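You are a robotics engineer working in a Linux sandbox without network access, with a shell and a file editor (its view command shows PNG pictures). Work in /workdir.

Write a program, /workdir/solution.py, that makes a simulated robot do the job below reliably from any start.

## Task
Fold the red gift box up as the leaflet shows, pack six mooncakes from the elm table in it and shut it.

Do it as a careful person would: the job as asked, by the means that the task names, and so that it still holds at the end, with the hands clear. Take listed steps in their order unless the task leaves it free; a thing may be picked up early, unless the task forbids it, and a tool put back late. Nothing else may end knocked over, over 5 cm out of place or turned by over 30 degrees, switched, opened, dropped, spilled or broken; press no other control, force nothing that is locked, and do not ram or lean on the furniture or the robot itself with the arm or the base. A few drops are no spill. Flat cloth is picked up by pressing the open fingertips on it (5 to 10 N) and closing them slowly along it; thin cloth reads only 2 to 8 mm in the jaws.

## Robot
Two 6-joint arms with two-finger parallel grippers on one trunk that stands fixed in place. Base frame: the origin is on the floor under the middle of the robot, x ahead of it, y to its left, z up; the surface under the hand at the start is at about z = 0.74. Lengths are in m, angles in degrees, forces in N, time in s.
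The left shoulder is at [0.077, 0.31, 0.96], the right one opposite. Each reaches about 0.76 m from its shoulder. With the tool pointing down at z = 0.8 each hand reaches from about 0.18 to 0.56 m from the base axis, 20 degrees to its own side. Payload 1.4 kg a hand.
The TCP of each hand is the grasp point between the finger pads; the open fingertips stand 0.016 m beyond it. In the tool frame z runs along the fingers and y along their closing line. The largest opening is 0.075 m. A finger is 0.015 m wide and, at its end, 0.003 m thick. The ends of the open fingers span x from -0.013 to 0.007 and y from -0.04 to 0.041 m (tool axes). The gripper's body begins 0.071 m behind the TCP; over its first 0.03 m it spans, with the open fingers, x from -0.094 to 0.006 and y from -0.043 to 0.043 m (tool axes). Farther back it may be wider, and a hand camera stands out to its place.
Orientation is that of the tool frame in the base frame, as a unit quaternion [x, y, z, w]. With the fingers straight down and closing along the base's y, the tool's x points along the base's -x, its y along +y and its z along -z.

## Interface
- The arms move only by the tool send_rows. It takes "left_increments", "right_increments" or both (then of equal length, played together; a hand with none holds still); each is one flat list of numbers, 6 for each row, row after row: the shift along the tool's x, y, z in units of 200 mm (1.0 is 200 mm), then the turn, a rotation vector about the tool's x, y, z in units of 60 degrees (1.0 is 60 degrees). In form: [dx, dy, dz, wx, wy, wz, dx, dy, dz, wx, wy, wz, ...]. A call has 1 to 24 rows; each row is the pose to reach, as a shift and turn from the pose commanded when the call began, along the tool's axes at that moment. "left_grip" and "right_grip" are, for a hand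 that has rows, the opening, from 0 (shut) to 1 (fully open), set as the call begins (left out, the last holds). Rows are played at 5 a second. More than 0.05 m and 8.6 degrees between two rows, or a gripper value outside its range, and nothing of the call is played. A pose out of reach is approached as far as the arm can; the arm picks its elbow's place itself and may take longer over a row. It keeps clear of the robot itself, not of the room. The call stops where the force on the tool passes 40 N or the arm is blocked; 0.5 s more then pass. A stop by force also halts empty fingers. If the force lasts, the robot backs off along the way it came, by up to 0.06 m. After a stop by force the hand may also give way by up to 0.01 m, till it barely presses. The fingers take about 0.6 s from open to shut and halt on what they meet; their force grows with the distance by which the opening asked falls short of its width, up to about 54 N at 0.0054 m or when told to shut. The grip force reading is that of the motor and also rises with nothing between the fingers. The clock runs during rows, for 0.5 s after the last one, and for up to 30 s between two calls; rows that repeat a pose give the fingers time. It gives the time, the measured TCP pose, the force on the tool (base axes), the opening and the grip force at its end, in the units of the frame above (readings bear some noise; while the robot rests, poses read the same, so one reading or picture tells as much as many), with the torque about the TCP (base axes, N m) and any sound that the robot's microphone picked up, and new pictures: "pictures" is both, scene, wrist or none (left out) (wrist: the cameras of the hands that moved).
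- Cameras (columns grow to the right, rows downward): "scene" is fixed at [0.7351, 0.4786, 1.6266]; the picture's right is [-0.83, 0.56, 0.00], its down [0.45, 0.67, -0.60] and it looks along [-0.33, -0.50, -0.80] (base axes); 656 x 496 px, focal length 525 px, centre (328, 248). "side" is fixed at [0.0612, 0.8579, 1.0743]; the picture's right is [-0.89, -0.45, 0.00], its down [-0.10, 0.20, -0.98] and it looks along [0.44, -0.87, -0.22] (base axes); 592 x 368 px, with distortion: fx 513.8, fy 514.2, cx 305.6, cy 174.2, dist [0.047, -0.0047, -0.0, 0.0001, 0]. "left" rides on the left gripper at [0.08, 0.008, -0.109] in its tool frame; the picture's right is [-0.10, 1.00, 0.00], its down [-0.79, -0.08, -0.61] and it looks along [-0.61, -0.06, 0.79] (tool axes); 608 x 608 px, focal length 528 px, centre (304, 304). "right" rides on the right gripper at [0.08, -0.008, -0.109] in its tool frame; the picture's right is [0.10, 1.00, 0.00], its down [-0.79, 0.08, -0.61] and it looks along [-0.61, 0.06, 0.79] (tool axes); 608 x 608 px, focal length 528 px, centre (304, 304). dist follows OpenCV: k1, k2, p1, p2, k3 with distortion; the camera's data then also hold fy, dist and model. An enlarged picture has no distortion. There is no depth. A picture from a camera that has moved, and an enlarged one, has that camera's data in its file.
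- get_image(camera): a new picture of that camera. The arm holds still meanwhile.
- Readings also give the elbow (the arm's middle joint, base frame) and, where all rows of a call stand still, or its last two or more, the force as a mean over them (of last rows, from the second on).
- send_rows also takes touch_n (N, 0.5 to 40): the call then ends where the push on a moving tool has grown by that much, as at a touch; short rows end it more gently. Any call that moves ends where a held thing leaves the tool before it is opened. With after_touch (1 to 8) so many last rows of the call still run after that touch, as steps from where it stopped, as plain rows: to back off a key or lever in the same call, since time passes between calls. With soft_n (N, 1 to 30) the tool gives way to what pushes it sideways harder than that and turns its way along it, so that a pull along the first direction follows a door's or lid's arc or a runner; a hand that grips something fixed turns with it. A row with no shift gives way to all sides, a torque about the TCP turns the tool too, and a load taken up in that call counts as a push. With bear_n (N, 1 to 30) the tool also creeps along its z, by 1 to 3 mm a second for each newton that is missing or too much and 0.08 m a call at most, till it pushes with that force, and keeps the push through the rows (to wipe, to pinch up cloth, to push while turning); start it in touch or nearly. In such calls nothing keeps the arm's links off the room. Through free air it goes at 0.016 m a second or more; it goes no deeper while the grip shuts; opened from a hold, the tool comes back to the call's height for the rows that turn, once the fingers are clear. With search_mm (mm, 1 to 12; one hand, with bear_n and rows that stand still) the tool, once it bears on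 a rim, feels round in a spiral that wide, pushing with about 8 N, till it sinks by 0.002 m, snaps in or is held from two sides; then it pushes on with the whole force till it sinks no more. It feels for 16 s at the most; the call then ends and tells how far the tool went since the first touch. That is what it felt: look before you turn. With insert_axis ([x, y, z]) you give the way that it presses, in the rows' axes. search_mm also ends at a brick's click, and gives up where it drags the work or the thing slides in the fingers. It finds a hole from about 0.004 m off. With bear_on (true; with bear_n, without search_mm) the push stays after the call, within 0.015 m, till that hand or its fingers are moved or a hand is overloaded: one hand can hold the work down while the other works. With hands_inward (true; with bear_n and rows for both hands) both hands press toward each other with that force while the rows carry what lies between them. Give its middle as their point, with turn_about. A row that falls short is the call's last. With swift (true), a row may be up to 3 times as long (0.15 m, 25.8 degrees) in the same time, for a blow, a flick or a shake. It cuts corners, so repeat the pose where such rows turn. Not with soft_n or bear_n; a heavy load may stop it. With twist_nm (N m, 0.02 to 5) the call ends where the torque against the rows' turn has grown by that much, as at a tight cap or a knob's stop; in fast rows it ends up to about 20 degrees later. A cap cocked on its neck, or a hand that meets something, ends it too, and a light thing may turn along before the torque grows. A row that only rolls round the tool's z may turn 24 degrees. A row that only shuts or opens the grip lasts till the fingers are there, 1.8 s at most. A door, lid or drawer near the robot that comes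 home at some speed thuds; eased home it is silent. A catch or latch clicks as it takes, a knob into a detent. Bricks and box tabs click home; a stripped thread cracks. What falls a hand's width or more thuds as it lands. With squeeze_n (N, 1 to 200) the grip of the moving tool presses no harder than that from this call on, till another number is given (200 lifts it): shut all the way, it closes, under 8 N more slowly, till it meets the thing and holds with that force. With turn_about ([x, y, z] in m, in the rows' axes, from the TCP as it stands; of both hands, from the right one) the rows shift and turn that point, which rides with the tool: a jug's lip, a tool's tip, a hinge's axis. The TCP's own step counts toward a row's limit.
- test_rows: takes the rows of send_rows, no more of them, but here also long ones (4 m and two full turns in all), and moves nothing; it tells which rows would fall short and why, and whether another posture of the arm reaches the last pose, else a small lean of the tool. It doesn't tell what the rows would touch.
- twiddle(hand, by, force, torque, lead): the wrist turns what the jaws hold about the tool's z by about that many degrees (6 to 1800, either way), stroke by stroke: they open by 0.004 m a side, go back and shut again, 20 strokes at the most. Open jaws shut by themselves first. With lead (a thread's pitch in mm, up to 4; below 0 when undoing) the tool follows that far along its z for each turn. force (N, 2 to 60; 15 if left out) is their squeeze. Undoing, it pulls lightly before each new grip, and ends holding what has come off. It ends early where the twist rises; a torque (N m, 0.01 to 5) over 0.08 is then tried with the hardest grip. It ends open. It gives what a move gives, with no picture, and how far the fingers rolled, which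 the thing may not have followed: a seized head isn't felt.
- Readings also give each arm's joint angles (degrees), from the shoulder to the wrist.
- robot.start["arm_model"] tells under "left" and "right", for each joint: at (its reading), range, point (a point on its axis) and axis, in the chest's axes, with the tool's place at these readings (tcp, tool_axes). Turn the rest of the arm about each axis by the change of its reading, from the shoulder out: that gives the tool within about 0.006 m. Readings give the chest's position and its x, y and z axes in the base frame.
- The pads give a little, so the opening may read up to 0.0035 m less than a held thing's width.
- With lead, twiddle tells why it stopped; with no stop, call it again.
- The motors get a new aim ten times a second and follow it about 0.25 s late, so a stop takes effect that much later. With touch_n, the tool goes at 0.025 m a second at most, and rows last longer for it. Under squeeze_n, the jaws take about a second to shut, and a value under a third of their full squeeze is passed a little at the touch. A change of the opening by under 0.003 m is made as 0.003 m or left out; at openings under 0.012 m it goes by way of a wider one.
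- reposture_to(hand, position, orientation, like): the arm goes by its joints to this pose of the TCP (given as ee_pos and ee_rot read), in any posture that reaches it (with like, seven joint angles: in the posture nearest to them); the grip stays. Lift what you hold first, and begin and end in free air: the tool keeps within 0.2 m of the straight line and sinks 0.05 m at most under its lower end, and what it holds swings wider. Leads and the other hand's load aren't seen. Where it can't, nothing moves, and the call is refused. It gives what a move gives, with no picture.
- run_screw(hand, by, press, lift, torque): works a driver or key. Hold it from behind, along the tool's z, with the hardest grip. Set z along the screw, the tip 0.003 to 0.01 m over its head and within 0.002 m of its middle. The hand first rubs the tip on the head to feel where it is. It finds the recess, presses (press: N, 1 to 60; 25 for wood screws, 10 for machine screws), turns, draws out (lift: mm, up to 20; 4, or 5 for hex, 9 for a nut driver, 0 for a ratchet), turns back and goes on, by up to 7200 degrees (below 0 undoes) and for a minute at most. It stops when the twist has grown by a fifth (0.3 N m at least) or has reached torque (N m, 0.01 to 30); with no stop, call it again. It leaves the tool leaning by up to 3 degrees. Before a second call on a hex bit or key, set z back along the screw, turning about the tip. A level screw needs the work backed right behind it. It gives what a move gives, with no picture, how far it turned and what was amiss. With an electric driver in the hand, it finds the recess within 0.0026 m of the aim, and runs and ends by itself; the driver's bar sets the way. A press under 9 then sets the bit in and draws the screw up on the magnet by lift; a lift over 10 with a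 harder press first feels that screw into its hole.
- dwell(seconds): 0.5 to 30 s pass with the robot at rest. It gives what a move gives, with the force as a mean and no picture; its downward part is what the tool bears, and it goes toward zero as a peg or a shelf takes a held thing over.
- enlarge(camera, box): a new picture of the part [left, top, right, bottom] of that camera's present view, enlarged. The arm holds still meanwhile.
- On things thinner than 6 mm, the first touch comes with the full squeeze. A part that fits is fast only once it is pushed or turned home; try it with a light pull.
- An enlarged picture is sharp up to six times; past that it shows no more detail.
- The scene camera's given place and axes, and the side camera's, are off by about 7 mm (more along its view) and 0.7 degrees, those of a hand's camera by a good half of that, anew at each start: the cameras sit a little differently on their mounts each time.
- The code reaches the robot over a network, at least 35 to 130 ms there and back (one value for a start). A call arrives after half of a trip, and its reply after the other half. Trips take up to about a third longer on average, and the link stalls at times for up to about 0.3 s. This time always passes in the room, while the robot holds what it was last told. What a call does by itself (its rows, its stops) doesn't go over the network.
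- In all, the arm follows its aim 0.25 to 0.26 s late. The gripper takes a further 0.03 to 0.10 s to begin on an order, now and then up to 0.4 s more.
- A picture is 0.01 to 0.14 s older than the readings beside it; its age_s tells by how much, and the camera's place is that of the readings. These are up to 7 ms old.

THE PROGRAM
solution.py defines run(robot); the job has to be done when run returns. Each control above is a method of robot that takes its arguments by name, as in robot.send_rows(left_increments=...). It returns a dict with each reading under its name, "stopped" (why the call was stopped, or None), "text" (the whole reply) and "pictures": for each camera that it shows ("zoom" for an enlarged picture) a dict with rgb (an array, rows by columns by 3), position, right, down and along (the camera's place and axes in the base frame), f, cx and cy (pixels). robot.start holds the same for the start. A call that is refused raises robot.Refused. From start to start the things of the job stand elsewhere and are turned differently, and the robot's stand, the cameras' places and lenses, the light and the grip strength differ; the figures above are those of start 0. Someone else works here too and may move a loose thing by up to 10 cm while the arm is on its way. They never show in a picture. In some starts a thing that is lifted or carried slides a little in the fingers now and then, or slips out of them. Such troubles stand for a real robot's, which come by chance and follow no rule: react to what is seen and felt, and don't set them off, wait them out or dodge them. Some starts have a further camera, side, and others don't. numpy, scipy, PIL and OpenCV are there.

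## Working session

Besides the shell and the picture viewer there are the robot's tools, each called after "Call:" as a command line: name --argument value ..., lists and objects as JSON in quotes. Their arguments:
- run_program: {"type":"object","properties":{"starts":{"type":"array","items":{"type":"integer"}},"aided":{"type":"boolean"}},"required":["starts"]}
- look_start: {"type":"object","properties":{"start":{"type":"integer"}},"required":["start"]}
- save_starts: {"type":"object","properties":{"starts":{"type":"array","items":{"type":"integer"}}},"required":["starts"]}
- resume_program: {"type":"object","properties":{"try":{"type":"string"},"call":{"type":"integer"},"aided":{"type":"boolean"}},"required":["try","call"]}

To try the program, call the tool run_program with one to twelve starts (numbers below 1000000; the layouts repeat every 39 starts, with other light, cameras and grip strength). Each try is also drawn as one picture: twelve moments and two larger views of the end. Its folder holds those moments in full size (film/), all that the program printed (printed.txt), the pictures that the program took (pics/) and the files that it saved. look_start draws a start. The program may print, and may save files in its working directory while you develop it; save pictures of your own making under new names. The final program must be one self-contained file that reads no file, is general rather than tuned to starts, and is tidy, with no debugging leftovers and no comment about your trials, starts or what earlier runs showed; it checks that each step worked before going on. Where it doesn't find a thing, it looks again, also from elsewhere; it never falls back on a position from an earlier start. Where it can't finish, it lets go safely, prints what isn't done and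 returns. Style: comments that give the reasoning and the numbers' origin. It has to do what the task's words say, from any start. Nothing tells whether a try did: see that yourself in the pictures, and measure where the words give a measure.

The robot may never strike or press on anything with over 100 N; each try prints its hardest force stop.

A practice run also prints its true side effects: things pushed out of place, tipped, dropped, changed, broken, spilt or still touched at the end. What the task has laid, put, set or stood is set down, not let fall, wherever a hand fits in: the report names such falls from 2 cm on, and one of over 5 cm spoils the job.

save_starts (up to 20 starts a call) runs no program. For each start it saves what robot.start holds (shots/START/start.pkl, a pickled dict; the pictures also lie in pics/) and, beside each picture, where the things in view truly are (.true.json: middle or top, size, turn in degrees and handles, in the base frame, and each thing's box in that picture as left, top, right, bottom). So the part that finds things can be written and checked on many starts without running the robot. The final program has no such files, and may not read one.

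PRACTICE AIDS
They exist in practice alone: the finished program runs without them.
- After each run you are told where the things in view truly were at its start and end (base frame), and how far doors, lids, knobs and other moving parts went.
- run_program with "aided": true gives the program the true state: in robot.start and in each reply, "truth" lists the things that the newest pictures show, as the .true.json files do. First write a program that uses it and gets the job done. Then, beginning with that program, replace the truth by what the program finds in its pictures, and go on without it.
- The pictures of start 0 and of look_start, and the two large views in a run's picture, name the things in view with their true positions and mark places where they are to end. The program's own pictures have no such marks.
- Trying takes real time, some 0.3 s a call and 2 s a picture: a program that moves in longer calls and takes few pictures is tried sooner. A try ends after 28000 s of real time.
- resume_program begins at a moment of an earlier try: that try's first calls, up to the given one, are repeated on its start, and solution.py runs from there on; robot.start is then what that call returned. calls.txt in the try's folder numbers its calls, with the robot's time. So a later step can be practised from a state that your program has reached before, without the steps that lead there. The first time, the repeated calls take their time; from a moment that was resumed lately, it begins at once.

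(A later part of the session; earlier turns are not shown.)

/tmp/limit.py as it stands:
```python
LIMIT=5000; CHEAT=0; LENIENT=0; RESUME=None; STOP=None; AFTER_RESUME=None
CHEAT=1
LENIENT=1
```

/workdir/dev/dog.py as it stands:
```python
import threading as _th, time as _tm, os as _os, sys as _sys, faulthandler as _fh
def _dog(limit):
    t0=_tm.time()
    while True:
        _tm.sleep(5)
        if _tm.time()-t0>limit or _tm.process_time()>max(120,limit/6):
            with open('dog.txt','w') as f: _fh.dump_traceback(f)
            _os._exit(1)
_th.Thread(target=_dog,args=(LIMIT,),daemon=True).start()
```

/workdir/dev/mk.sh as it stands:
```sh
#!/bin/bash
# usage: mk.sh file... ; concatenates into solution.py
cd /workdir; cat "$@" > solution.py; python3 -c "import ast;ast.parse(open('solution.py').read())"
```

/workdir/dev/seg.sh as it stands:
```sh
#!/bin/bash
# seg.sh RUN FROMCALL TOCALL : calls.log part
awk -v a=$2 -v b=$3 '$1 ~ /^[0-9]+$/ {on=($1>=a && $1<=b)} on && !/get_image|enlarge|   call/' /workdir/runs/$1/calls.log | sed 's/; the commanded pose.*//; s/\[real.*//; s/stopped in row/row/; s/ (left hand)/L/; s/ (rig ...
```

```bash
cd /workdir; sed -n 395,574p src/4_sight.py; cat src/2_carton.py | sed -n 1,111p
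```

```text
            for view, camera in zip(views, cameras):
                _, points, tangents, shown = card_edges(camera[:3, 3], motions, pick)
                value, weight = view.agreement(apply(inverse(camera), points), tangents @ camera[:3, :3],
                                               tolerance * (0.5 if len(which) == 1 else 1))
                total += ((value - 0.4) * weight * shown).sum(1)
            return total

        limits = np.array(list(group.values()))
        best = hunt(score, angles[which], limits.mean(1), np.ptp(limits, axis=1) / 2, (40, 300, 700)[len(which) - 1])
        self.x[self.part["folds"][which]] = np.radians(best)

    def follow(self, views):
        """Find the box and its creases again; gives the share of its edges that the pictures bear out."""
        best = None
        expected = self.x.copy(), self.P.copy()
        for way, angle, count in ((0.02, 8, 600), (0.13, 40, 8000)):
            self.x, self.P = (a.copy() for a in expected)
            self.box = self.seek_box(views, way, angle, count)
            for _ in range(2):
                for group in self.GROUPS:
                    seen, due = (n[[NAMES.index(name) for name in group]] for n in self.support(views))
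                    if any(map(self.doubt.get, group)) and (np.any(seen < 0.75 * due - 1) or due.sum() < 8):
                        self.seek_folds(views, group)
                before = self.x.copy()
                self.P = expected[1].copy()
                self.loosen(0.02, 1)
                self.refine(views)
                if abs(self.x - before)[self.part["box"][:2]].max() < 0.002:
                    break
            seen, due = self.support(views)
            share = seen.sum() / (due.sum() + 10)
            if best is None or share > best[0]:
                best = share, self.x, self.P
            if share > 0.55:
                break
        share, self.x, self.P = best
        self.doubt = {name: min(doubt, self.LEFT_ALONE) for name, doubt in self.doubt.items()}
        return share

    def adjust(self, view, way):
        """Learn from one picture whose camera may be off by so much; gives edge points seen and due."""
        before = self.x.copy(), self.P.copy()
        self.refine([view], (0.008, 0.004, 0.003, 0.002), self.seek_box([view], way, way * 200, int(way * 50000)))
        seen, due = (n.sum() for n in self.support([view]))
        if seen < 0.5 * due:
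            self.x, self.P = before
        return seen, due


# ------------------------------------------------------------------------------------------------
# The table from above: pictures are laid onto a level grid of cells.

CELL = 2 * MM
CELLS = np.stack(np.meshgrid(np.arange(0.1, 0.8, CELL), np.arange(-0.64, 0.52, CELL), indexing="ij"), -1)


def from_above(belief, view, height):
    """For each cell at a height: whether the picture shows it, its warmth over the wood's, and its redness."""
    pixels = view.project(belief.camera(view)[0], np.dstack([CELLS, np.full(CELLS.shape[:2], height)]))
    pixels = np.clip(pixels, -9, 9999).astype(np.float32)
    free, warm, red = (cv2.remap(image, pixels, None, cv2.INTER_LINEAR) for image in (view.free, view.warm, view.red))
    wood = view.warm[(view.red < 0.05) & (view.warm > 0.25) & (view.free > 0)]
    return free > 0, warm - (np.median(wood) if len(wood) > 500 else 0.55), red


def disc_mean(image, radius):
    reach = np.arange(-int(radius / CELL), int(radius / CELL) + 1) * CELL
    disc = (np.hypot(*np.meshgrid(reach, reach)) <= radius).astype(np.float32)
    return cv2.filter2D(image.astype(np.float32), -1, disc / disc.sum())


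def find_cakes(belief, view):
    """Cakes, and the cells where there is bare wood or card.

    A cake is warmer than the wood, and its warmth varies with its pattern. Seen aslant it is an
    oblong, but only the cells of its round base look like pastry both low down and high up.
    """
    (free, warm, red), (free_low, warm_low, red_low) = (from_above(belief, view, TABLE + h * CAKE_HEIGHT) for h in (0.85, 0.2))
    free &= free_low
    pastry = free & (np.minimum(warm, warm_low) > 0.17) & (np.maximum(red, red_low) < RED)
    inner, outer = disc_mean(pastry, 20 * MM), disc_mean(pastry, 40 * MM)
    mottled = disc_mean(abs(warm - cv2.GaussianBlur(warm, (0, 0), 3)) * pastry, 20 * MM)
    likeness = cv2.GaussianBlur(inner - 0.5 * outer, (0, 0), 1)
    peaks = ((likeness == ndimage.maximum_filter(likeness, 17)) & (inner > 0.72) & (inner - outer > 0.3)
             & (mottled > 0.045) & (disc_mean(free, 28 * MM) > 0.95))
    cakes, points = [], CELLS[pastry]
    for cake in CELLS[peaks]:
        for _ in range(3):
            cake = points[length(points - cake) < 28 * MM].mean(0)
        if all(length(cake - other) > 35 * MM for other in cakes):
            cakes.append(cake)
    bare = disc_mean(free & ((abs(warm) < 0.17) & (red < RED / 2) | (red > RED)), 16 * MM) > 0.85
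    return [np.append(cake, TABLE + CAKE_HEIGHT) for cake in cakes], bare


def cell_of(point):
    return tuple(np.clip(np.rint((point[:2] - CELLS[0, 0]) / CELL).astype(int), 0, np.array(CELLS.shape[:2]) - 1))


def in_tray(point):
    return abs(point[0]) < 95 * MM and abs(point[1]) < 72 * MM


class Room:
    """The table's near edge, its right end (a wall stands there), the leaflet, and the cakes.

    Loose cakes are kept in the base frame and packed ones in the box frame, by the middles of their tops.
    """

    NARROWEST = -0.43  # the right arm's foot needs so much room, so the wall is no nearer

    def __init__(self):
        self.edge, self.end, self.leaflet = 0.15, self.NARROWEST, np.array([[1.0, 0, TABLE]])
        self.loose, self.packed, self.vacated = [], [], []

    def all_cakes(self, box):
        return np.reshape(self.loose + [apply(box, cake) for cake in self.packed], (-1, 3))

    @contextlib.contextmanager
    def without(self, cakes):
        """For planning what follows once some cakes have been taken away."""
        kept, self.loose = self.loose, [cake for cake in self.loose if all(length(cake - it) > 0.02 for it in cakes)]
        try:
            yield
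        finally:
            self.loose = kept

    def margin(self, centres):
        """For each pose of an arm, its margin from the wall with its sill and from the leaflet."""
        centres, radii = centres[:, COARSE], RADII[COARSE]
        wall = centres[..., 1] - self.end - 0.015 * (centres[..., 2] > 0.95)
        leaflet = cdist(centres.reshape(-1, 3), self.leaflet).min(1).reshape(wall.shape) - 0.005
        return (np.minimum(wall, leaflet) - radii).min(1) / 0.02

    def survey(self, belief, views):
        """Nothing makes a cell look like the table but the table, so one picture's word is enough."""
        seen = table = np.zeros(CELLS.shape[:2], bool)
        for view in views:
            free, warm, _ = from_above(belief, view, TABLE)
            seen, table = seen | free, table | (free & (warm > -0.25))
        (x, y), (box_x, box_y) = np.moveaxis(CELLS, -1, 0), belief.box[:2, 3]

        def border(values, where, start):
            """Coming from a start on the table, the last value at which the table shows."""
            lines = np.unique(values[where & (values <= start)])[::-2]
            shown = np.array([table[line].sum() > 0.5 * seen[line].sum() > 5
                              for line in (where & (values == value) for value in lines)])
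            return lines[ndimage.binary_opening(shown, np.ones(6))].min(initial=start)

        self.edge = border(x, abs(y - box_y) < 0.25, box_x)
        self.end = min(border(y, abs(x - self.edge - 0.15) < 0.12, box_y), self.NARROWEST)
        standing = disc_mean(seen & ~table & (x > self.edge + 0.25) & (y > self.end + 0.04), 14 * MM) > 0.9
        standing = disc_mean(standing, 12 * MM) > 0.001
        # The leaflet leans back from its foot, and rises by less than 1.5 in 1.
        depth = np.cumsum(standing, 0) * CELL
        face = np.dstack([CELLS, TABLE + 1.5 * depth])[::5, ::7][(standing & (depth < 0.13))[::5, ::7]]
        self.leaflet = face if len(face) else self.leaflet

    def notice(self, belief, view):
        """Cakes in a picture replace those known near them, unless seen at a low angle.

        A known cake is gone where its place is in plain sight and bare. Gives the cakes that show.
        """
        (found, bare), eye, box = find_cakes(belief, view), belief.camera(view)[0][:3, 3], belief.box

        def gone(cake):
            ray = cake + np.outer(np.arange(0, 0.25, 0.008), unit(eye - cake))
            return bare[cell_of(cake)] and from_panels(belief.motions(), ray).min() > 0.016

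        def steep(cake):
            return unit(eye - cake)[2] > 0.55

        found = [cake for cake in found if cake[0] > self.edge + 0.015 and self.end < cake[1] < 0.42
                 and (steep(cake) or not in_tray(apply(inverse(box), cake)))]
        self.packed = [cake for cake in self.packed if not gone(apply(box, cake))]
        known, self.loose = [cake for cake in self.loose if not gone(cake)], []
        for cake in list(filter(steep, found)) + known + found:
            if length(self.all_cakes(box) - cake).min(initial=1) > 44 * MM:
                self.loose.append(cake)
        return found


# ------------------------------------------------------------------------------------------------
# The carton. Box frame: the origin is on the table under the middle of the floor panel, y points
# to the lid, z up; +x is the "near" side. The outlines are the die line in mm, measured on
# pictures of the flat blank. Creases lie in the card's middle plane.

CARD = 2.7 * MM
NEAR, FAR = 1, -1
CAKE_RADIUS, CAKE_HEIGHT = 24 * MM, 26 * MM
# The cakes' tops when packed: 10 mm between them, and room along the walls for the wings and the flap.
SPOTS = [np.array([x, y, CARD + CAKE_HEIGHT]) for x, y in MM * grid((-58, 0, 58), (37, -20))]


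def die_line():
    """name: (parent, point on the crease, axis that folds the panel up, outline anticlockwise)."""
    def mirrored(*half):
        return list(half) + [(-x, y) for x, y in half[::-1]]

    panels = {
        "floor": (None, (0, 0), X, mirrored((96.4, -74.1), (96.4, 74.2))),
        "front": ("floor", (0, -74.1), -X, mirrored((97.9, -115.2), (97.9, -74.1))),
        "rim": ("front", (0, -115.2), -X, mirrored((94.1, -121.9), (94.1, -115.2))),
        "inner": ("rim", (0, -121.9), -X, mirrored((90.9, -162), (94.1, -121.9))),
        "back": ("floor", (0, 74.2), X, mirrored((96.4, 74.2), (96.4, 115.2))),
        "lid": ("back", (0, 115.2), X, mirrored((92.5, 115.2), (92.5, 253.1))),
        "flap": ("lid", (0, 253.1), X, mirrored((87, 253.1), (75.5, 285.6))),
    }
    halves = {
        "side": ("floor", (96.4, 0), -Y, [(96.4, -70.7), (137.5, -70.7), (137.5, 70.7), (96.4, 70.7)]),
        "front ear": ("side", (118, -70.7), -X,
                      [(100, -70.7), (100, -124.8), (125.7, -124.8), (135.6, -104.8), (135.6, -70.7)]),
        "back ear": ("side", (118, 70.7), X,
                     [(100, 70.7), (135.6, 70.7), (135.6, 98.9), (125.6, 118.8), (100, 118.8)]),
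        "wing": ("lid", (92.2, 184), -Y, [(92.2, 121.1), (96.9, 122.1), (101.9, 124.4), (110.7, 132.9),
                                          (117.9, 143.5), (125, 157.4), (125, 233.5), (92.2, 245.9)]),
    }
    for (name, (parent, (x, y), axis, outline)), s in itertools.product(halves.items(), (NEAR, FAR)):
        panels[name, s] = ((parent, s) if parent in halves else parent, (s * x, y), axis * [1, s, 1],
                           [(s * a, b) for a, b in outline[::s]])
    return {name: (parent, np.array([x * MM, y * MM, CARD / 2]), axis, np.array(outline) * MM)
            for name, (parent, (x, y), axis, outline) in panels.items()}


def lineage(name):
    """The creases between a panel and the floor, its own first."""
    return [] if name == "floor" else [name] + lineage(PANELS[name][0])


def borders(outline):
    """The corners of an outline, each with the step to the next and that edge's outward normal."""
    steps = np.roll(outline, -1, 0) - outline
    return outline, steps, unit(steps[:, ::-1] * [1, -1])


def half_planes(outline):
    """An outline as eight half planes (normal x, normal y, offset)."""
    corners, _, normals = borders(outline)
    return np.resize(np.column_stack([normals, (normals * corners).sum(1)]), (8, 3))


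PANELS = die_line()
NAMES = list(PANELS)
CREASES = NAMES[1:]
HINGES = {name: hinge(*PANELS[name][1:3]) for name in CREASES}
HALF_PLANES = np.array([half_planes(panel[3]) for panel in PANELS.values()])
CARRIES = np.array([[crease in lineage(name) for name in NAMES] for crease in CREASES])


def fold(angles):
    """Each panel's motion from its place in the flat blank, for the creases' angles in their order."""
    motions = np.zeros(angles.shape[:-1] + (len(NAMES), 4, 4)) + np.eye(4)
    for k, name in enumerate(CREASES):
        parent = motions[..., NAMES.index(PANELS[name][0]), :, :]
        motions[..., k + 1, :, :] = parent @ spin(HINGES[name], angles[..., k])
    return motions


def motion_of(name, folds):
    return functools.reduce(np.matmul, [spin(HINGES[c], folds.get(c, 0.0)) for c in lineage(name)[::-1]])


def on_panel(name, along, out, up=0.0):
    """A point of the flat blank by its place along a crease, out from it and over the card's middle."""
    _, point, axis, _ = PANELS[name]
    return point + along * axis + out * cross(Z, axis) + up * Z


def beside(local, smear=None):
    """How far points, each drawn out both ways by a smear, lie outside the outlines, in each panel's frame."""
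    planes = HALF_PLANES.astype(local.dtype)
    beyond = planes[..., :2] @ local[..., :2].swapaxes(-1, -2) - planes[..., 2:]
    if smear is not None:
        beyond -= abs(planes[..., :2] @ smear[..., :2].swapaxes(-1, -2))
    return beyond.max(-2)


def panel_rims(spacing=5 * MM):
    """Points round each panel: place, outward normal, panel number, and whether the card is cut there."""
    rows = [(*(corner + share * step), *normal, number)
            for number, panel in enumerate(PANELS.values()) for corner, step, normal in zip(*borders(panel[3]))
            for count in [int(length(step) / spacing)] for share in (np.arange(count) + 0.5) / max(count, 1)]
    rows = np.array(rows)
    at, out = (np.column_stack([rows[:, k:k + 2], 0 * rows[:, 0]]) for k in (0, 2))
    # The two tabs stand 2.9 mm proud of the inner wall's free edge.
    at[(at[:, 1] < -161 * MM) & (abs(abs(at[:, 0]) - 53 * MM) < 17 * MM), 1] -= 2.9 * MM
    cut = beside(np.tile(at + 1.5 * MM * out, (len(NAMES), 1, 1))).min(0) > 0
    return at + CARD / 2 * Z, out, rows[:, 4].astype(int), cut


RIM_AT, RIM_OUT, RIM_PANEL, RIM_CUT = panel_rims()
```

```bash
cd /workdir; cat dev/harness.py 2>/dev/null | head -150; ls dev; cat dev/b.sh; cat dev/ed.py
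```

```text
# ---- dev harness (appended after src). Needs LIMIT, CHEAT, RESUME, STOP from /tmp/limit.py
import pickle, time, os, traceback, sys
np.set_printoptions(precision=1,suppress=True,linewidth=220)
TRUE={'front wall':'front','wall top':'rim','inner wall':'inner','back wall':'back','lid':'lid','lid flap':'flap'}
for _w,_s in (('right',NEAR),('left',FAR)):
    for _a,_b in (('side','side'),('front ear','front ear'),('back ear','back ear'),('lid wing','wing')): TRUE[_w+' '+_a]=(_b,_s)
def sn(n): return n.replace('cake ','c') if isinstance(n,str) else ''.join(w[0] for w in n[0].split())+'NF'[n[1]<0]
AB={n:(n[:2] if isinstance(n,str) else sn(n)) for n in CREASES}
class Dv: n=0; t=0; now={}; fresh={}; box=None; tilt=0; cakes=[]; views=[]; t0=time.time(); shown={}; task=''; steps=0
_out=open('out.txt','w'); _log=open('calls.log','w')
def say(*a):
    s=' '.join(map(str,a)).replace('np.float64','')
    print(s,file=_out,flush=True); print('## '+s,file=_log,flush=True)
_print=print
def take_truth(r):
    Dv.fresh={}
    for t in r.get('truth') or []:
        if t['name']=='red gift box': Dv.box=on_table(*t['centre'][:2],t['yaw']); Dv.tilt=t.get('tilt',0)
        if 'now' in t and t['name'][13:] in TRUE: Dv.fresh[TRUE[t['name'][13:]]]=t['now']
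    Dv.now.update(Dv.fresh)
    if r.get('truth'): Dv.cakes=[t['centre'] for t in r['truth'] if t['name']=='mooncake']
def fs(f): return ' '.join('%s%.0f'%(AB[n],f[n]) for n in CREASES if abs(f.get(n,0))>1.5)
_call=Cell.call
def call(c,name,**a):
    Dv.n+=1
    try: r=_call(c,name,**a)
    except Trouble as e: say('   REFUSED',Dv.n,e); raise
    Dv.t=r.get('time',Dv.t); take_truth(r); Dv.last=r
    if name=='send_rows':
        L=[]
        for s in SIDES:
            if s+'_increments' in a:
                T=c.tip(s); L.append('%s[%d] %s w%.0f F%s'%(s[0],len(a[s+'_increments'])//6,(T[:3,3]*1000).round(),c.hands[s].width*1000,(np.array(r[s+'_ft_force'])@c.belief.box[:3,:3]).round()))
        ch={n:v for n,v in Dv.fresh.items() if abs(v-Dv.shown.get(n,0))>1.5}; Dv.shown.update(ch)
        bx=''
        if Dv.box is not None:
            D=inverse(c.belief.box)@Dv.box; bx='B(%.0f,%.0f,%.0f%s)'%(D[0,3]*1000,D[1,3]*1000,yaw_of(D),' t%d'%Dv.tilt if Dv.tilt else '')
        print(Dv.n,'%.0f'%Dv.t,*L,bx,' '.join('%s%.0f'%(AB[n],v) for n,v in ch.items()),r['stopped'] or '',r.get('heard') or '',file=_log,flush=True)
        short=[v for k,v in r.items() if 'out of reach' in k]
        if r['stopped'] or short or r.get('heard'): say('   call',Dv.n,(r['stopped'] or '')[:110],str(short)[:170] if short else '',r.get('heard') or '')
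    else: print(Dv.n,'%.0f'%Dv.t,name,a if name!='enlarge' else '',fs(Dv.fresh) if name=='dwell' else '',file=_log,flush=True)
    return r
Cell.call=call
_vinit=View.__init__
def vinit(v,picture,hands,name):
    _vinit(v,picture,hands,name); v.raw=dict(call=Dv.n,name=name,picture={k:x for k,x in picture.items() if k!='rgb'},hands={s:dict(read=h.read,q=h.q,width=h.width) for s,h in hands.items()},truth=dict(box=Dv.box,fresh=dict(Dv.fresh),now=dict(Dv.now),cakes=Dv.cakes))
    Dv.views.append(v)
View.__init__=vinit
def record(kind,c,before):
    os.makedirs('rec',exist_ok=True)
    pickle.dump(dict(kind=kind,task=Dv.task,before=before,after=(c.belief.x,c.belief.P),room=dict(vars(c.room)),start=Dv.start,views=[dict(v.raw,png=cv2.imencode('.png',v.rgb,[cv2.IMWRITE_PNG_COMPRESSION,1])[1]) for v in Dv.views]),open('rec/%04d_%s.pkl'%(Dv.n,kind),'wb')); Dv.views=[]
def compare(c,fresh):
    if Dv.box is None: return '',False
    D=inverse(Dv.box)@c.belief.box; f=c.belief.folds
    bad={n:f[n]-v for n,v in fresh.items() if abs(f[n]-v)>4}
    return 'err(%.0f,%.0f,%.1f) '%(D[0,3]*1000,D[1,3]*1000,yaw_of(D))+' '.join('%s%+.0f'%(AB[n],v) for n,v in bad.items()), length(D[:2,3])>.02 or abs(yaw_of(D))>5 or any(abs(v)>12 for v in bad.values())
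def checkpoint(c):
    os.makedirs('cp',exist_ok=True)
    pickle.dump(dict(n=Dv.n,x=c.belief.x,P=c.belief.P,belief=dict(vars(c.belief)),room=dict(vars(c.room)),hands={s:{k:v for k,v in vars(h).items() if k!='chain'} for s,h in c.hands.items()},
        rest={k:v for k,v in vars(c).items() if k not in ('robot','hands','belief','room','scene')},start=Dv.start,scene=Dv.scene,now=Dv.now),open('cp/%d.pkl'%Dv.n,'wb'))
_adj=Belief.adjust
def adj(b,*a):
    Dv.adj=r=_adj(b,*a); return r
Belief.adjust=adj; Dv.adj=None
def watched(name):
    f=getattr(Cell,name)
    def g(c,*a,**k):
        before=c.belief.x.copy(),c.belief.P.copy(); Dv.views=[]; t=time.process_time(); err=None
        try: res=f(c,*a,**k)
        except Trouble as e: err=e
        fresh={}
        for v in Dv.views: fresh.update(v.raw['truth']['fresh'])
        nv=len(Dv.views); record(name,c,before); text,bad=compare(c,fresh)
        if name!='glance' and Dv.box is not None:
            stale={n:v for n,v in Dv.now.items() if n not in fresh and abs(c.belief.folds[n]-v)>12}
            if stale: text+=' STALE? '+' '.join('%s=%.0f'%(AB[n],c.belief.folds[n]) for n in stale); bad=True; fresh.update(stale)
        if name=='glance':
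            print('## glance',a,text,err or '',Dv.adj,file=_log,flush=True)
            if err and str(Dv.task).startswith('cake') and LENIENT: say('   glance failed (ignored)',Dv.adj); err=res=None
        else:
            say('  %s@%d t=%.0f v%d %.1fs'%(name,Dv.n,Dv.t,nv,time.process_time()-t),'B(%.3f,%.3f,%.0f)'%(*c.belief.box[:2,3],yaw_of(c.belief.box)%360),fs(Dv.now if Dv.box is not None else c.belief.folds),'|',text,'VISION FAIL' if bad or err else '', 'cakes %d+%d'%(len(c.room.loose),len(c.room.packed)))
            if CHEAT and (bad or err) and Dv.box is not None:
                c.belief.box=Dv.box; c.belief.expect(fresh); err=None; res=None
            if not err: checkpoint(c)
        if err: raise err
        return res
    setattr(Cell,name,g)
for _n in ('look','glance','calibrate'): watched(_n)
def _subs(c):
    for s in c.__subclasses__(): yield s; yield from _subs(s)
def _wrapdo(C):
    f=C.__dict__['do']
    def do(s,way,aid):
        Dv.task=s.name; w=way
        if STOP and STOP(s,Dv): say('STOP before',s.name); raise SystemExit
        Dv.steps+=1
        say('%s@%d'%(sn(s.name),Dv.n),'%.2f'%getattr(s,'planned',9),w.side,w.how,aid.how if aid else '',('-> (%.2f,%.2f,%.0f)'%(*s.goal[:2,3],yaw_of(s.goal)%360)) if hasattr(s,'goal') else '%s->%s'%((way.task.cake[:2]*1000).round(),(apply(s.cell.belief.box,aid.task.top)[:2]*1000).round()) if isinstance(s,MoveCake) else '','[real %.0f cpu %.0f]'%(time.time()-Dv.t0,time.process_time()))
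        try: return f(s,way,aid)
        except Trouble as e: say('  TROUBLE@%d'%Dv.n,str(e)[:160],'in',[fr.name+':%d'%fr.lineno for fr in traceback.extract_tb(e.__traceback__)][1:4]); raise
    C.do=do
def _wrapplan(C):
    f=C.__dict__['plan']
    def plan(s,box,*a,**k):
        r=f(s,box,*a,**k)
        if np.allclose(box,s.cell.belief.box): s.planned=r[0]
        return r
    C.plan=plan
for _C in [Task]+list(_subs(Task)):
    if 'do' in _C.__dict__: _wrapdo(_C)
    if 'plan' in _C.__dict__: _wrapplan(_C)
_init=Cell.__init__
def cinit(c,robot):
    if not RESUME:
        Dv.start={k:v for k,v in robot.start.items() if k not in ('pictures','truth','text')}; Dv.scene=robot.start['pictures']['scene']; take_truth(robot.start)
        return _init(c,robot)
    def far(f):
        hs=pickle.load(open(f,'rb'))['hands']; return sum(length(hs[s]['read'][:3,3]-robot.start[s+'_ee_pos']) for s in SIDES)
    cp=pickle.load(open(min(__import__('glob').glob('/workdir/runs/%s*/cp/*.pkl'%RESUME[0] if RESUME[1] is None else '/workdir/runs/%s*/cp/%s.pkl'%RESUME),key=far),'rb')); Dv.n,Dv.start,Dv.scene,Dv.now=cp['n'],cp['start'],cp['scene'],cp['now']; start=cp['start']; c.robot=robot
    chest=pose(np.transpose(start["chest axes"]),start["chest position"])
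    c.hands={s:Hand(s,Chain(start["arm_model"][s],chest),start) for s in SIDES}
    for s in SIDES: vars(c.hands[s]).update(cp['hands'][s])
    c.belief,c.room=Belief(),Room(); c.belief.x,c.belief.P=cp['x'],cp['P']; vars(c.belief).update(cp.get('belief',{})); vars(c.room).update(cp['room']); vars(c).update(cp['rest']); c.scene=View(cp['scene'],c.hands,'scene')
    Cell.calibrate=lambda c:None
    if AFTER_RESUME: AFTER_RESUME(c)
Cell.__init__=cinit
_run=run
def run(robot):
    try: _run(robot); say('END')
    except SystemExit: pass
    except Exception: say(traceback.format_exc()); raise
    finally: say('[sim %.0f calls %d real %.0f cpu %.0f rss %d]'%(Dv.t,Dv.n,time.time()-Dv.t0,time.process_time(),__import__('resource').getrusage(0).ru_maxrss//1024))
apex.py
b.sh
ba.py
base.py
cakes.py
core.py
cp.py
dog.py
e1.py
e10.py
e11.py
e12.py
e13.py
e14.py
e15.py
e16.py
e17.py
e18.py
e19.py
e2.py
e20.py
e21.py
e22.py
e23.py
e24.py
e25.py
e26.py
e27.py
e28.py
e29.py
e3.py
e30.py
e31.py
e32.py
e33.py
e34.py
e35.py
e36.py
e37.py
e38.py
e39.py
e4.py
e40.py
e41.py
e42.py
e43.py
e44.py
e45.py
e46.py
e47.py
e48.py
e49.py
e5.py
e50.py
e51.py
e52.py
e53.py
e54.py
e55.py
e56.py
e57.py
e6.py
e7.py
e8.py
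e9.py
ed.py
est.py
explain.py
fitcol.py
fitcol2.py
fitcol3.py
flat.py
geo.py
harness.py
kin.py
lag.py
last.sh
leaf.py
mk.sh
mock.py
mock0.py
model.py
mont.py
o.sh
off.py
p.sh
pack.py
plot.py
pnp.py
rect.py
replay.py
rig0.py
rig1.py
rig2.py
seg.sh
seq.py
shape.py
sk.py
sk2.py
sk_old.py
sk_pinch.py
stiff.py
stiff2.py
study.py
study.txt
study2.py
t1.py
tab.py
tabz.py
top.py
vis.py
x.sh
y.sh
#!/bin/bash
# dev build: b.sh LIMIT [python assignments...]   e.g. b.sh 3000 'CHEAT=1' 'RESUME="/workdir/runs/x/cp/50.pkl"' 'STOP=lambda s,d:d.steps>=2'
cd /workdir; { echo "LIMIT=$1; CHEAT=0; LENIENT=0; RESUME=None; STOP=None; AFTER_RESUME=None"; shift; for a in "$@"; do echo "$a"; done; } > /tmp/limit.py
dev/mk.sh src/[1-7]_*.py /tmp/limit.py dev/dog.py dev/harness.py
import glob
def sub(f,a,b,n=1):
    f=glob.glob('/workdir/src/%s*'%f)[0] if len(str(f))==1 else f
    s=open(f).read(); assert s.count(a)==n,(f,s.count(a),a); open(f,'w').write(s.replace(a,b))
def between(f,a,b,new):
    "replace from the start of a up to (not including) b"
    f=glob.glob('/workdir/src/%s*'%f)[0] if len(str(f))==1 else f
    s=open(f).read(); assert s.count(a)==1,(f,s.count(a),a); i=s.index(a); j=s.index(b,i+1) if b else len(s); open(f,'w').write(s[:i]+new+s[j:])
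```

```bash
cd /workdir; grep -n "^RED\|RED =" src/*.py; grep -n "def between" -A12 src/3_body.py; grep -n "def from_panels" -A10 src/3_body.py; grep -n "^c1@\|^c2@\|ShutLid" runs/095_start60/out.txt | head; cat dev/mock.py; cat /tmp/t2.py
```

```text
src/4_sight.py:8:RED = 0.36
55:def between(a, b):
56-    """The gap between two arms, each given by the centres of its balls in any number of poses."""
57-    a, b = (centres[..., COARSE, :].reshape(-1, 3) for centres in (a, b))
58-    return (cdist(a, b) - np.resize(GIRTH[COARSE], len(a))[:, None] - np.resize(GIRTH[COARSE], len(b))).min()
59-
60-
61-def from_trunk(centres):
62-    """The distance from the beam and the arms' feet, as wide as the robot's own check takes them."""
63-    x, y, z = np.moveaxis(centres, -1, 0)
64-    beam = np.hypot(np.maximum(x - 0.162, 0), np.maximum(abs(z - 0.8165) - 0.0415, 0))
65-    feet = np.sqrt((x - 0.06) ** 2 + (abs(y) - 0.3) ** 2 + np.maximum(z - 0.96, 0) ** 2) - 0.07
66-    return np.minimum(beam, feet)
67-
69:def from_panels(motions, centres):
70-    """The distance of each centre from each panel."""
71-    local = spread(inverse(motions), centres[..., None, :, :]).astype(np.float32)
72-    return np.hypot(np.maximum(beside(local), 0), np.maximum(abs(local[..., 2] - CARD / 2) - CARD / 2, 0))
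73-
74-
75-def from_cakes(centres, cakes):
76-    """The distance of each centre from the nearest cake; cakes are given by the middles of their tops."""
77-    offsets = centres[..., None, :] - cakes
78-    return np.hypot(np.maximum(length(offsets[..., :2]) - CAKE_RADIUS, 0), np.maximum(offsets[..., 2], 0)).min(-1, initial=1)
45:c1@330 1.02 left (18, 180) (18, 150) [598. 219.]->[483.  11.] [real 913 cpu 38]
47:c2@343 0.80 left (8, 180) (8, 60) [424. 293.]->[486.  74.] [real 941 cpu 41]
57:ShutLid@413 0.17 left (35, -1) (0, 1)  [real 1109 cpu 58]
61:ShutLid@443 0.15 left (35, -1) (0, 1)  [real 1235 cpu 68]
66:ShutLid@480 0.27 left (35, -1) (0, 1)  [real 1373 cpu 79]
69:ShutLid@505 0.15 left (35, -1) (20, 1)  [real 1478 cpu 84]
# kinematic dry run: python3 dev/mock.py 3 5 7 [-v]
exec(open('/workdir/dev/base.py').read())
VERB='-v' in sys.argv
class Fake:
    class Refused(Exception): pass
    def __init__(s,n):
        s.start=pickle.load(open(f'/workdir/shots/{n}/start.pkl','rb'))
        s.T={k:pose(Rotation.from_quat(s.start[k+'_ee_rot']).as_matrix(),s.start[k+'_ee_pos']) for k in SIDES}
        s.w={k:.075 for k in SIDES}; s.t=0; s.calls=0; s.pics=0
        s.things=[t for f in glob.glob(f'/workdir/shots/{n}/pics/*.true.json') for t in json.load(open(f))['things']]
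    def reply(s):
        r={'stopped':None,'time':s.t}
        for k in SIDES:
            r[k+'_ee_pos']=s.T[k][:3,3].tolist(); r[k+'_ee_rot']=Rotation.from_matrix(s.T[k][:3,:3]).as_quat().tolist(); r[k+'_width']=s.w[k]; r[k+'_joint angles']=s.start[k+'_joint angles']
        s.calls+=1
        if s.calls>3000: raise SystemExit('too many calls')
        return r
    def send_rows(s,**a):
        ns=set()
        for k in SIDES:
            if k+'_grip' in a:
                assert k+'_increments' in a, 'grip without rows'
                assert 0<=a[k+'_grip']<=1
                s.w[k]=a[k+'_grip']*.075
            if k+'_increments' in a:
                R=np.reshape(a[k+'_increments'],(-1,6)); ns.add(len(R)); assert 1<=len(R)<=24 and np.isfinite(R).all()
                Ts=pose(Rotation.from_rotvec(R[:,3:]*np.radians(60)).as_matrix(),R[:,:3]*.2)
                st=inverse(np.concatenate([[np.eye(4)],Ts[:-1]]))@Ts
                d,an=length(st[:,:3,3]).max(),np.degrees(length(rotvec(st))).max()
                if d>.05 or an>8.6: print('   !!! ROW LIMIT',d,an)
                s.T[k]=s.T[k]@Ts[-1]
        assert len(ns)==1
        s.t+=ns.pop()*.2+.6
        return s.reply()
    def dwell(s,seconds): s.t+=seconds; return s.reply()
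def m_cal(c):
    r=c.robot; b=next(t for t in r.things if t['name']=='red gift box')
    c.belief.box=on_table(*b['centre'][:2],b['yaw'])
    views=[c.belief.admit(View(r.start['pictures'][n],c.hands,n)) for n in ('scene',*SIDES)]
    c.room.survey(c.belief,views)
    for t in r.things:
        if t['name']=='mooncake':
            p=np.array([*t['centre'][:2],TABLE+CAKE_HEIGHT])
            if all(length(p-o)>.02 for o in c.room.loose): c.room.loose.append(p)
    print('box',b['centre'][:2],b['yaw']%360,'edge %.2f end %.2f'%(c.room.edge,c.room.end),'leaflet x %.2f'%c.room.leaflet[:,0].min(),len(c.room.loose),'cakes')
    m_look(c)
def m_look(c,*a,**k):
    lookouts = {side: c.lookouts(side) for side in sorted(SIDES, key=lambda side: -c.tip(side)[2, 3])}
    c.travel({side: keys[0] for side, keys in lookouts.items()}); c.robot.pics+=3
def m_glance(c,side,*a,**k): c.robot.pics+=1
Cell.calibrate,Cell.look,Cell.glance=m_cal,m_look,m_glance
Cell.check_grip=lambda *a,**k:None
Cell.picture=lambda c,n:None
_admit=Belief.admit
Belief.admit=lambda b,v: v and _admit(b,v)
Room.notice=lambda r,b,v:list(r.loose)
Belief.discover=lambda b,v:1
_lk=LockFront.do
def lk(s,*a):
    try: _lk(s,*a)
    except Trouble as e:
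        if 'click' not in str(e): raise
    s.cell.clicks=2
LockFront.do=lk
_both=Cell.both
def both(c,keys,*a,**k):
    _both(c,keys,*a,**k)
    for side in keys:
        q=c.joints(side,Batch(keys[side][-1:],c.belief.folds),c.belief.box)[0][0]
        c.robot.true=getattr(c.robot,'true',{}); c.robot.true[side]=(c.robot.T[side].copy(),q); c.hands[side].q=q
Cell.both=both
_upd=Hand.update
def cls(c):
    for s in c.__subclasses__(): yield s; yield from cls(s)
LOG=[]
def wrap(C):
    f=C.__dict__.get('do')
    if not f: return
    def do(s,way,aid):
        t=s.cell.robot.t
        w=way
        sc=min(w.score,aid.score if aid else 9)
        LOG.append((s.name,getattr(s,'planned',sc)))
        if VERB: print('  %-22s %5.2f'%(s.name,getattr(s,'planned',sc)),w.side,w.how,'%.2f'%w.score,aid and (aid.how,round(aid.score,2)),'t=%.0f cpu=%.1f'%(t,time.process_time()-C0), ('-> %s %.0f'%(s.goal[:2,3],yaw_of(s.goal)%360)) if hasattr(s,'goal') else (way.task.cake[:2].round(2),apply(s.cell.belief.box,aid.task.top)[:2].round(2),'high %.3f'%max(k.T[2,3] for k in s.course(way,aid)[2])) if isinstance(s,MoveCake) else '')
        return f(s,way,aid)
    C.do=do
for C in list(cls(Task)): wrap(C)
def wrapplan(C):
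    f=C.__dict__['plan']
    def plan(s,box,*a,**k):
        r=f(s,box,*a,**k)
        if np.allclose(box,s.cell.belief.box): s.planned=r[0]
        return r
    C.plan=plan
for C in [Task]+list(cls(Task)):
    if 'plan' in C.__dict__: wrapplan(C)
def short(n): return n if isinstance(n,str) else ''.join(w[0] for w in n[0].split())+'NF'[n[1]<0]
if __name__=='__main__':
  for n in [int(a) for a in sys.argv[1:] if a[0]!='-']:
    print('==',n,end=' '); C0=time.process_time(); LOG.clear()
    r=Fake(n); run(r)
    print('  ',' '.join('%s:%.1f'%(short(a).replace('cake ','c'),b) if b<.45 else short(a).replace('cake ','c') for a,b in LOG))
    print('   sim %.0f s, %d calls, %d pics, cpu %.0f'%(r.t,r.calls,r.pics,time.process_time()-C0),flush=True)
exec(open('/workdir/dev/pack.py').read().replace("if __name__=='__main__':\n  for","if False:\n  for"))
def parts(c,side,keys,cakes,box):
    b=Batch(keys,c.belief.folds); q,cmd=c.joints(side,b,box); h=c.hands[side]; w=np.arange(len(keys))
    if not np.isfinite(q).all(): return None
    cen=c.centres(side,q,b.width); aim_=body_centres(h.chain,cmd,b.width)
    sp=((np.minimum(q-h.chain.range[:,0],h.chain.range[:,1]-q)-[3,3,12,3,8,3])/[12,12,25,12,12,12])
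    return dict(spare=sp.min(0),carton=b.from_carton(apply(inverse(box),cen),w).min(),trunk=((from_trunk(aim_[:,:-4])-RADII[:-4]-.006)/.02).min(1),cam=((length(aim_[:,len(HAND)-1,None]-aim_[:,-3:]).min(1)-.08)/.03).min(),cakes=((from_cakes(cen,cakes)-RADII)/(NEED+.002)).min(),room=c.room.margin(cen).min())
def show(c,t,box):
    for side in t.sides:
        ws=t.ways(box,side,40)
        for w in ws[:1]: print('   ',t.name,side,'%.2f'%w.score,w.how,{k:np.round(v,1).tolist() for k,v in parts(c,side,t.keys(*w.how),t.obstacles(box),box).items()})
        if not ws: print('   ',t.name,side,'none')
```

```bash
cd /workdir; sed -n 38,62p runs/095_start60/out.txt | cut -c1-230; dev/seg.sh 095_start60 330 343 170; cat dev/pack.py | head -40
```

```text
   call 294  ['row 1 (row 1: the arm would meet the other arm; short by 0.009 m and 0.0 degrees)'] 
   call 295  ['row 1 (row 1: the arm would meet the other arm; short by 0.015 m and 0.0 degrees)'] 
  look@301 t=594 v3 1.3s B(0.422,0.059,149) fr89 ri81 in98 ba32 li19 fl4 sN89 sF88 feN90 feF90 beN87 beF87 wN85 wF87 | err(10,3,-0.2)   cakes 6+0
Carry@301 1.03 left ('front', 0, 0, -1)  -> (0.42,0.06,172) [real 832 cpu 34]
  look@312 t=611 v3 0.7s B(0.420,0.058,171) fr89 ri80 in99 ba32 li18 fl4 sN89 sF88 feN90 feF90 beN87 beF87 wN85 wF87 | err(10,-1,0.4)   cakes 6+0
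flap@312 0.85 right (10, 0, -20, 1) (0, -1, 0.04)  [real 852 cpu 35]
  look@330 t=646 v3 1.2s B(0.422,0.061,172) fr89 ri80 in99 ba32 li19 fl70 sN89 sF88 feN90 feF90 beN87 beF87 wN85 wF87 | err(10,-3,0.6)  STALE? ba=12 VISION FAIL cakes 6+0
c1@330 1.02 left (18, 180) (18, 150) [598. 219.]->[483.  11.] [real 913 cpu 38]
  look@343 t=670 v3 1.1s B(0.426,0.062,172) fr89 ri80 in99 ba12 li18 fl70 sN89 sF88 feN90 feF90 beN87 beF74 wN85 wF86 | err(10,-3,0.1)   cakes 5+1
c2@343 0.80 left (8, 180) (8, 60) [424. 293.]->[486.  74.] [real 941 cpu 41]
  look@357 t=698 v3 1.2s B(0.426,0.062,172) fr89 ri80 in99 ba12 li18 fl70 sN89 sF88 feN90 feF90 beN87 beF74 wN85 wF86 | err(10,-3,0.2)   cakes 4+2
c3@357 1.02 left (18, 270) (18, 165) [325. 254.]->[421.  26.] [real 972 cpu 45]
  look@371 t=728 v3 0.7s B(0.426,0.062,172) fr89 ri80 in99 ba12 li18 fl70 sN89 sF88 feN90 feF90 beN87 beF74 wN85 wF86 | err(10,-3,0.2)   cakes 3+3
c4@371 0.88 right (18, 180) (18, 225) [ 605. -340.]->[429.  82.] [real 1007 cpu 48]
  look@385 t=756 v3 1.2s B(0.426,0.062,172) fr89 ri80 in99 ba12 li18 fl70 sN89 sF88 feN90 feF90 beN87 beF74 wN85 wF86 | err(10,-3,0.2)   cakes 2+4
c5@385 0.87 right (8, 180) (8, 210) [ 337. -323.]->[363.  33.] [real 1040 cpu 51]
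  look@399 t=784 v3 1.1s B(0.426,0.062,172) fr89 ri80 in99 ba12 li18 fl70 sN89 sF88 feN90 feF90 beN87 beF74 wN85 wF86 | err(10,-3,0.2)   cakes 1+5
c6@399 0.77 right (18, 120) (18, 225) [ 434. -337.]->[371.  90.] [real 1071 cpu 54]
  look@413 t=816 v3 0.7s B(0.426,0.063,172) fr89 ri80 in99 ba12 li18 fl70 sN89 sF88 feN90 feF90 beN87 beF74 wN85 wF86 | err(10,-3,0.2)   cakes 0+6
ShutLid@413 0.17 left (35, -1) (0, 1)  [real 1109 cpu 58]
   call 424 stopped in row 8 (left hand): the held thing left the tool; the commanded pose is now the measured one  
  look@439 t=875 v3 2.6s B(0.442,0.143,176) fr89 ri80 in99 ba11 li44 fl61 sN88 sF88 feN90 feF90 beN87 beF87 wN79 wF86 | err(10,-6,0.4)   cakes 0+6
  look@443 t=884 v3 0.8s B(0.442,0.143,176) fr89 ri80 in99 ba11 li44 fl61 sN88 sF88 feN90 feF90 beN87 beF87 wN79 wF86 | err(11,-6,0.4)   cakes 1+6
ShutLid@443 0.15 left (35, -1) (0, 1)  [real 1235 cpu 68]
   call 453 stopped in row 12 (left hand): the held thing left the tool; the commanded pose is now the measured one  
## look@330 t=646 v3 1.2s B(0.422,0.061,172) fr89 ri80 in99 ba32 li19 fl70 sN89 sF88 feN90 feF90 beN87 beF87 wN85 wF87 | err(10,-3,0.6) STALE? ba=12 VISION FAIL cakes 6+0
## c1@330 1.02 left (18, 180) (18, 150) [598 219]->[483 11] 
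331 652 l[11] [-121 -184 96] w68 F[2 0 0] r[11] [123 330 240] w75 F[-0 -0 1] B(0,0,0) 
333 655 l[9] [-135 -188 11] w68 F[2 -0 1] B(0,0,0) 
334 658 l[9] [-135 -188 8] w44 F[1 -0 -1] B(0,0,0) 
335 662 l[16] [-57 39 58] w44 F[-6 2 -2] B(0,0,0) ba12 
## glance ('left',) err(3,1,-0.2) ba+19 (np.float64(15.687418894231104), np.float64(26.68407585657687))
337 664 l[6] [-64 38 19] w44 F[0 1 2] B(-4,-1,0) beF81 
338 666 l[3] [-64 38 18] w55 F[-1 -1 2] B(-6,-2,1) beF74 
339 667 l[4] [-61 37 65] w55 F[4 -2 -1] B(-6,-2,1) 
340 670 l[13] [196 -166 240] w75 F[-1 1 -1] B(-6,-2,1) 
## look@343 t=670 v3 1.1s B(0.426,0.062,172) fr89 ri80 in99 ba12 li18 fl70 sN89 sF88 feN90 feF90 beN87 beF74 wN85 wF86 | err(10,-3,0.1) cakes 5+1
## c2@343 0.80 left (8, 180) (8, 60) [424 293]->[486 74] 
# pack-only dry run: python3 dev/pack.py 34 12 [-v]
import sys
_a=sys.argv; sys.argv=[_a[0]]+[a for a in _a if a=='-v']
exec(open('/workdir/dev/mock.py').read().replace("if __name__=='__main__':","if False:")); sys.argv=_a
def prepack(n):
    r=Fake(n); c=Cell(r); c.calibrate()
    c.belief.expect({**LOCKED,'back':12,'lid':15,'flap':71,**{(k,s):86 for k in ('wing','back ear') for s in (NEAR,FAR)}}); c.clicks=2
    costs=length((PLACES-FoldFlap.place)/[0.4,0.5,200])+3*np.maximum(c.room.edge+0.105-PLACES[:,0],0)
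    for k in np.argsort(costs):
        if in_the_way(c,on_table(*PLACES[k]))==[]: c.belief.box=on_table(*PLACES[k]); break
    return c
if __name__=='__main__':
  for n in [int(a) for a in sys.argv[1:] if a[0]!='-']:
    print('==',n,end=' '); C0=time.process_time(); LOG.clear(); c=prepack(n); c.look()
    print('   at',c.belief.box[:2,3],round(yaw_of(c.belief.box)%360),[k[:2].round(2).tolist() for k in c.room.loose])
    for _ in range(14):
        t=next_task(c)
        if not isinstance(t,Pack): break
        try: advance(c,t)
        except Trouble as e: print('   T',t.name,e)
        c.look()
    print('  ',' '.join('%s:%.1f'%(short(a).replace('cake ','c'),b) for a,b in LOG),'sim %.0f cpu %.0f'%(c.robot.t,time.process_time()-C0),flush=True)
```

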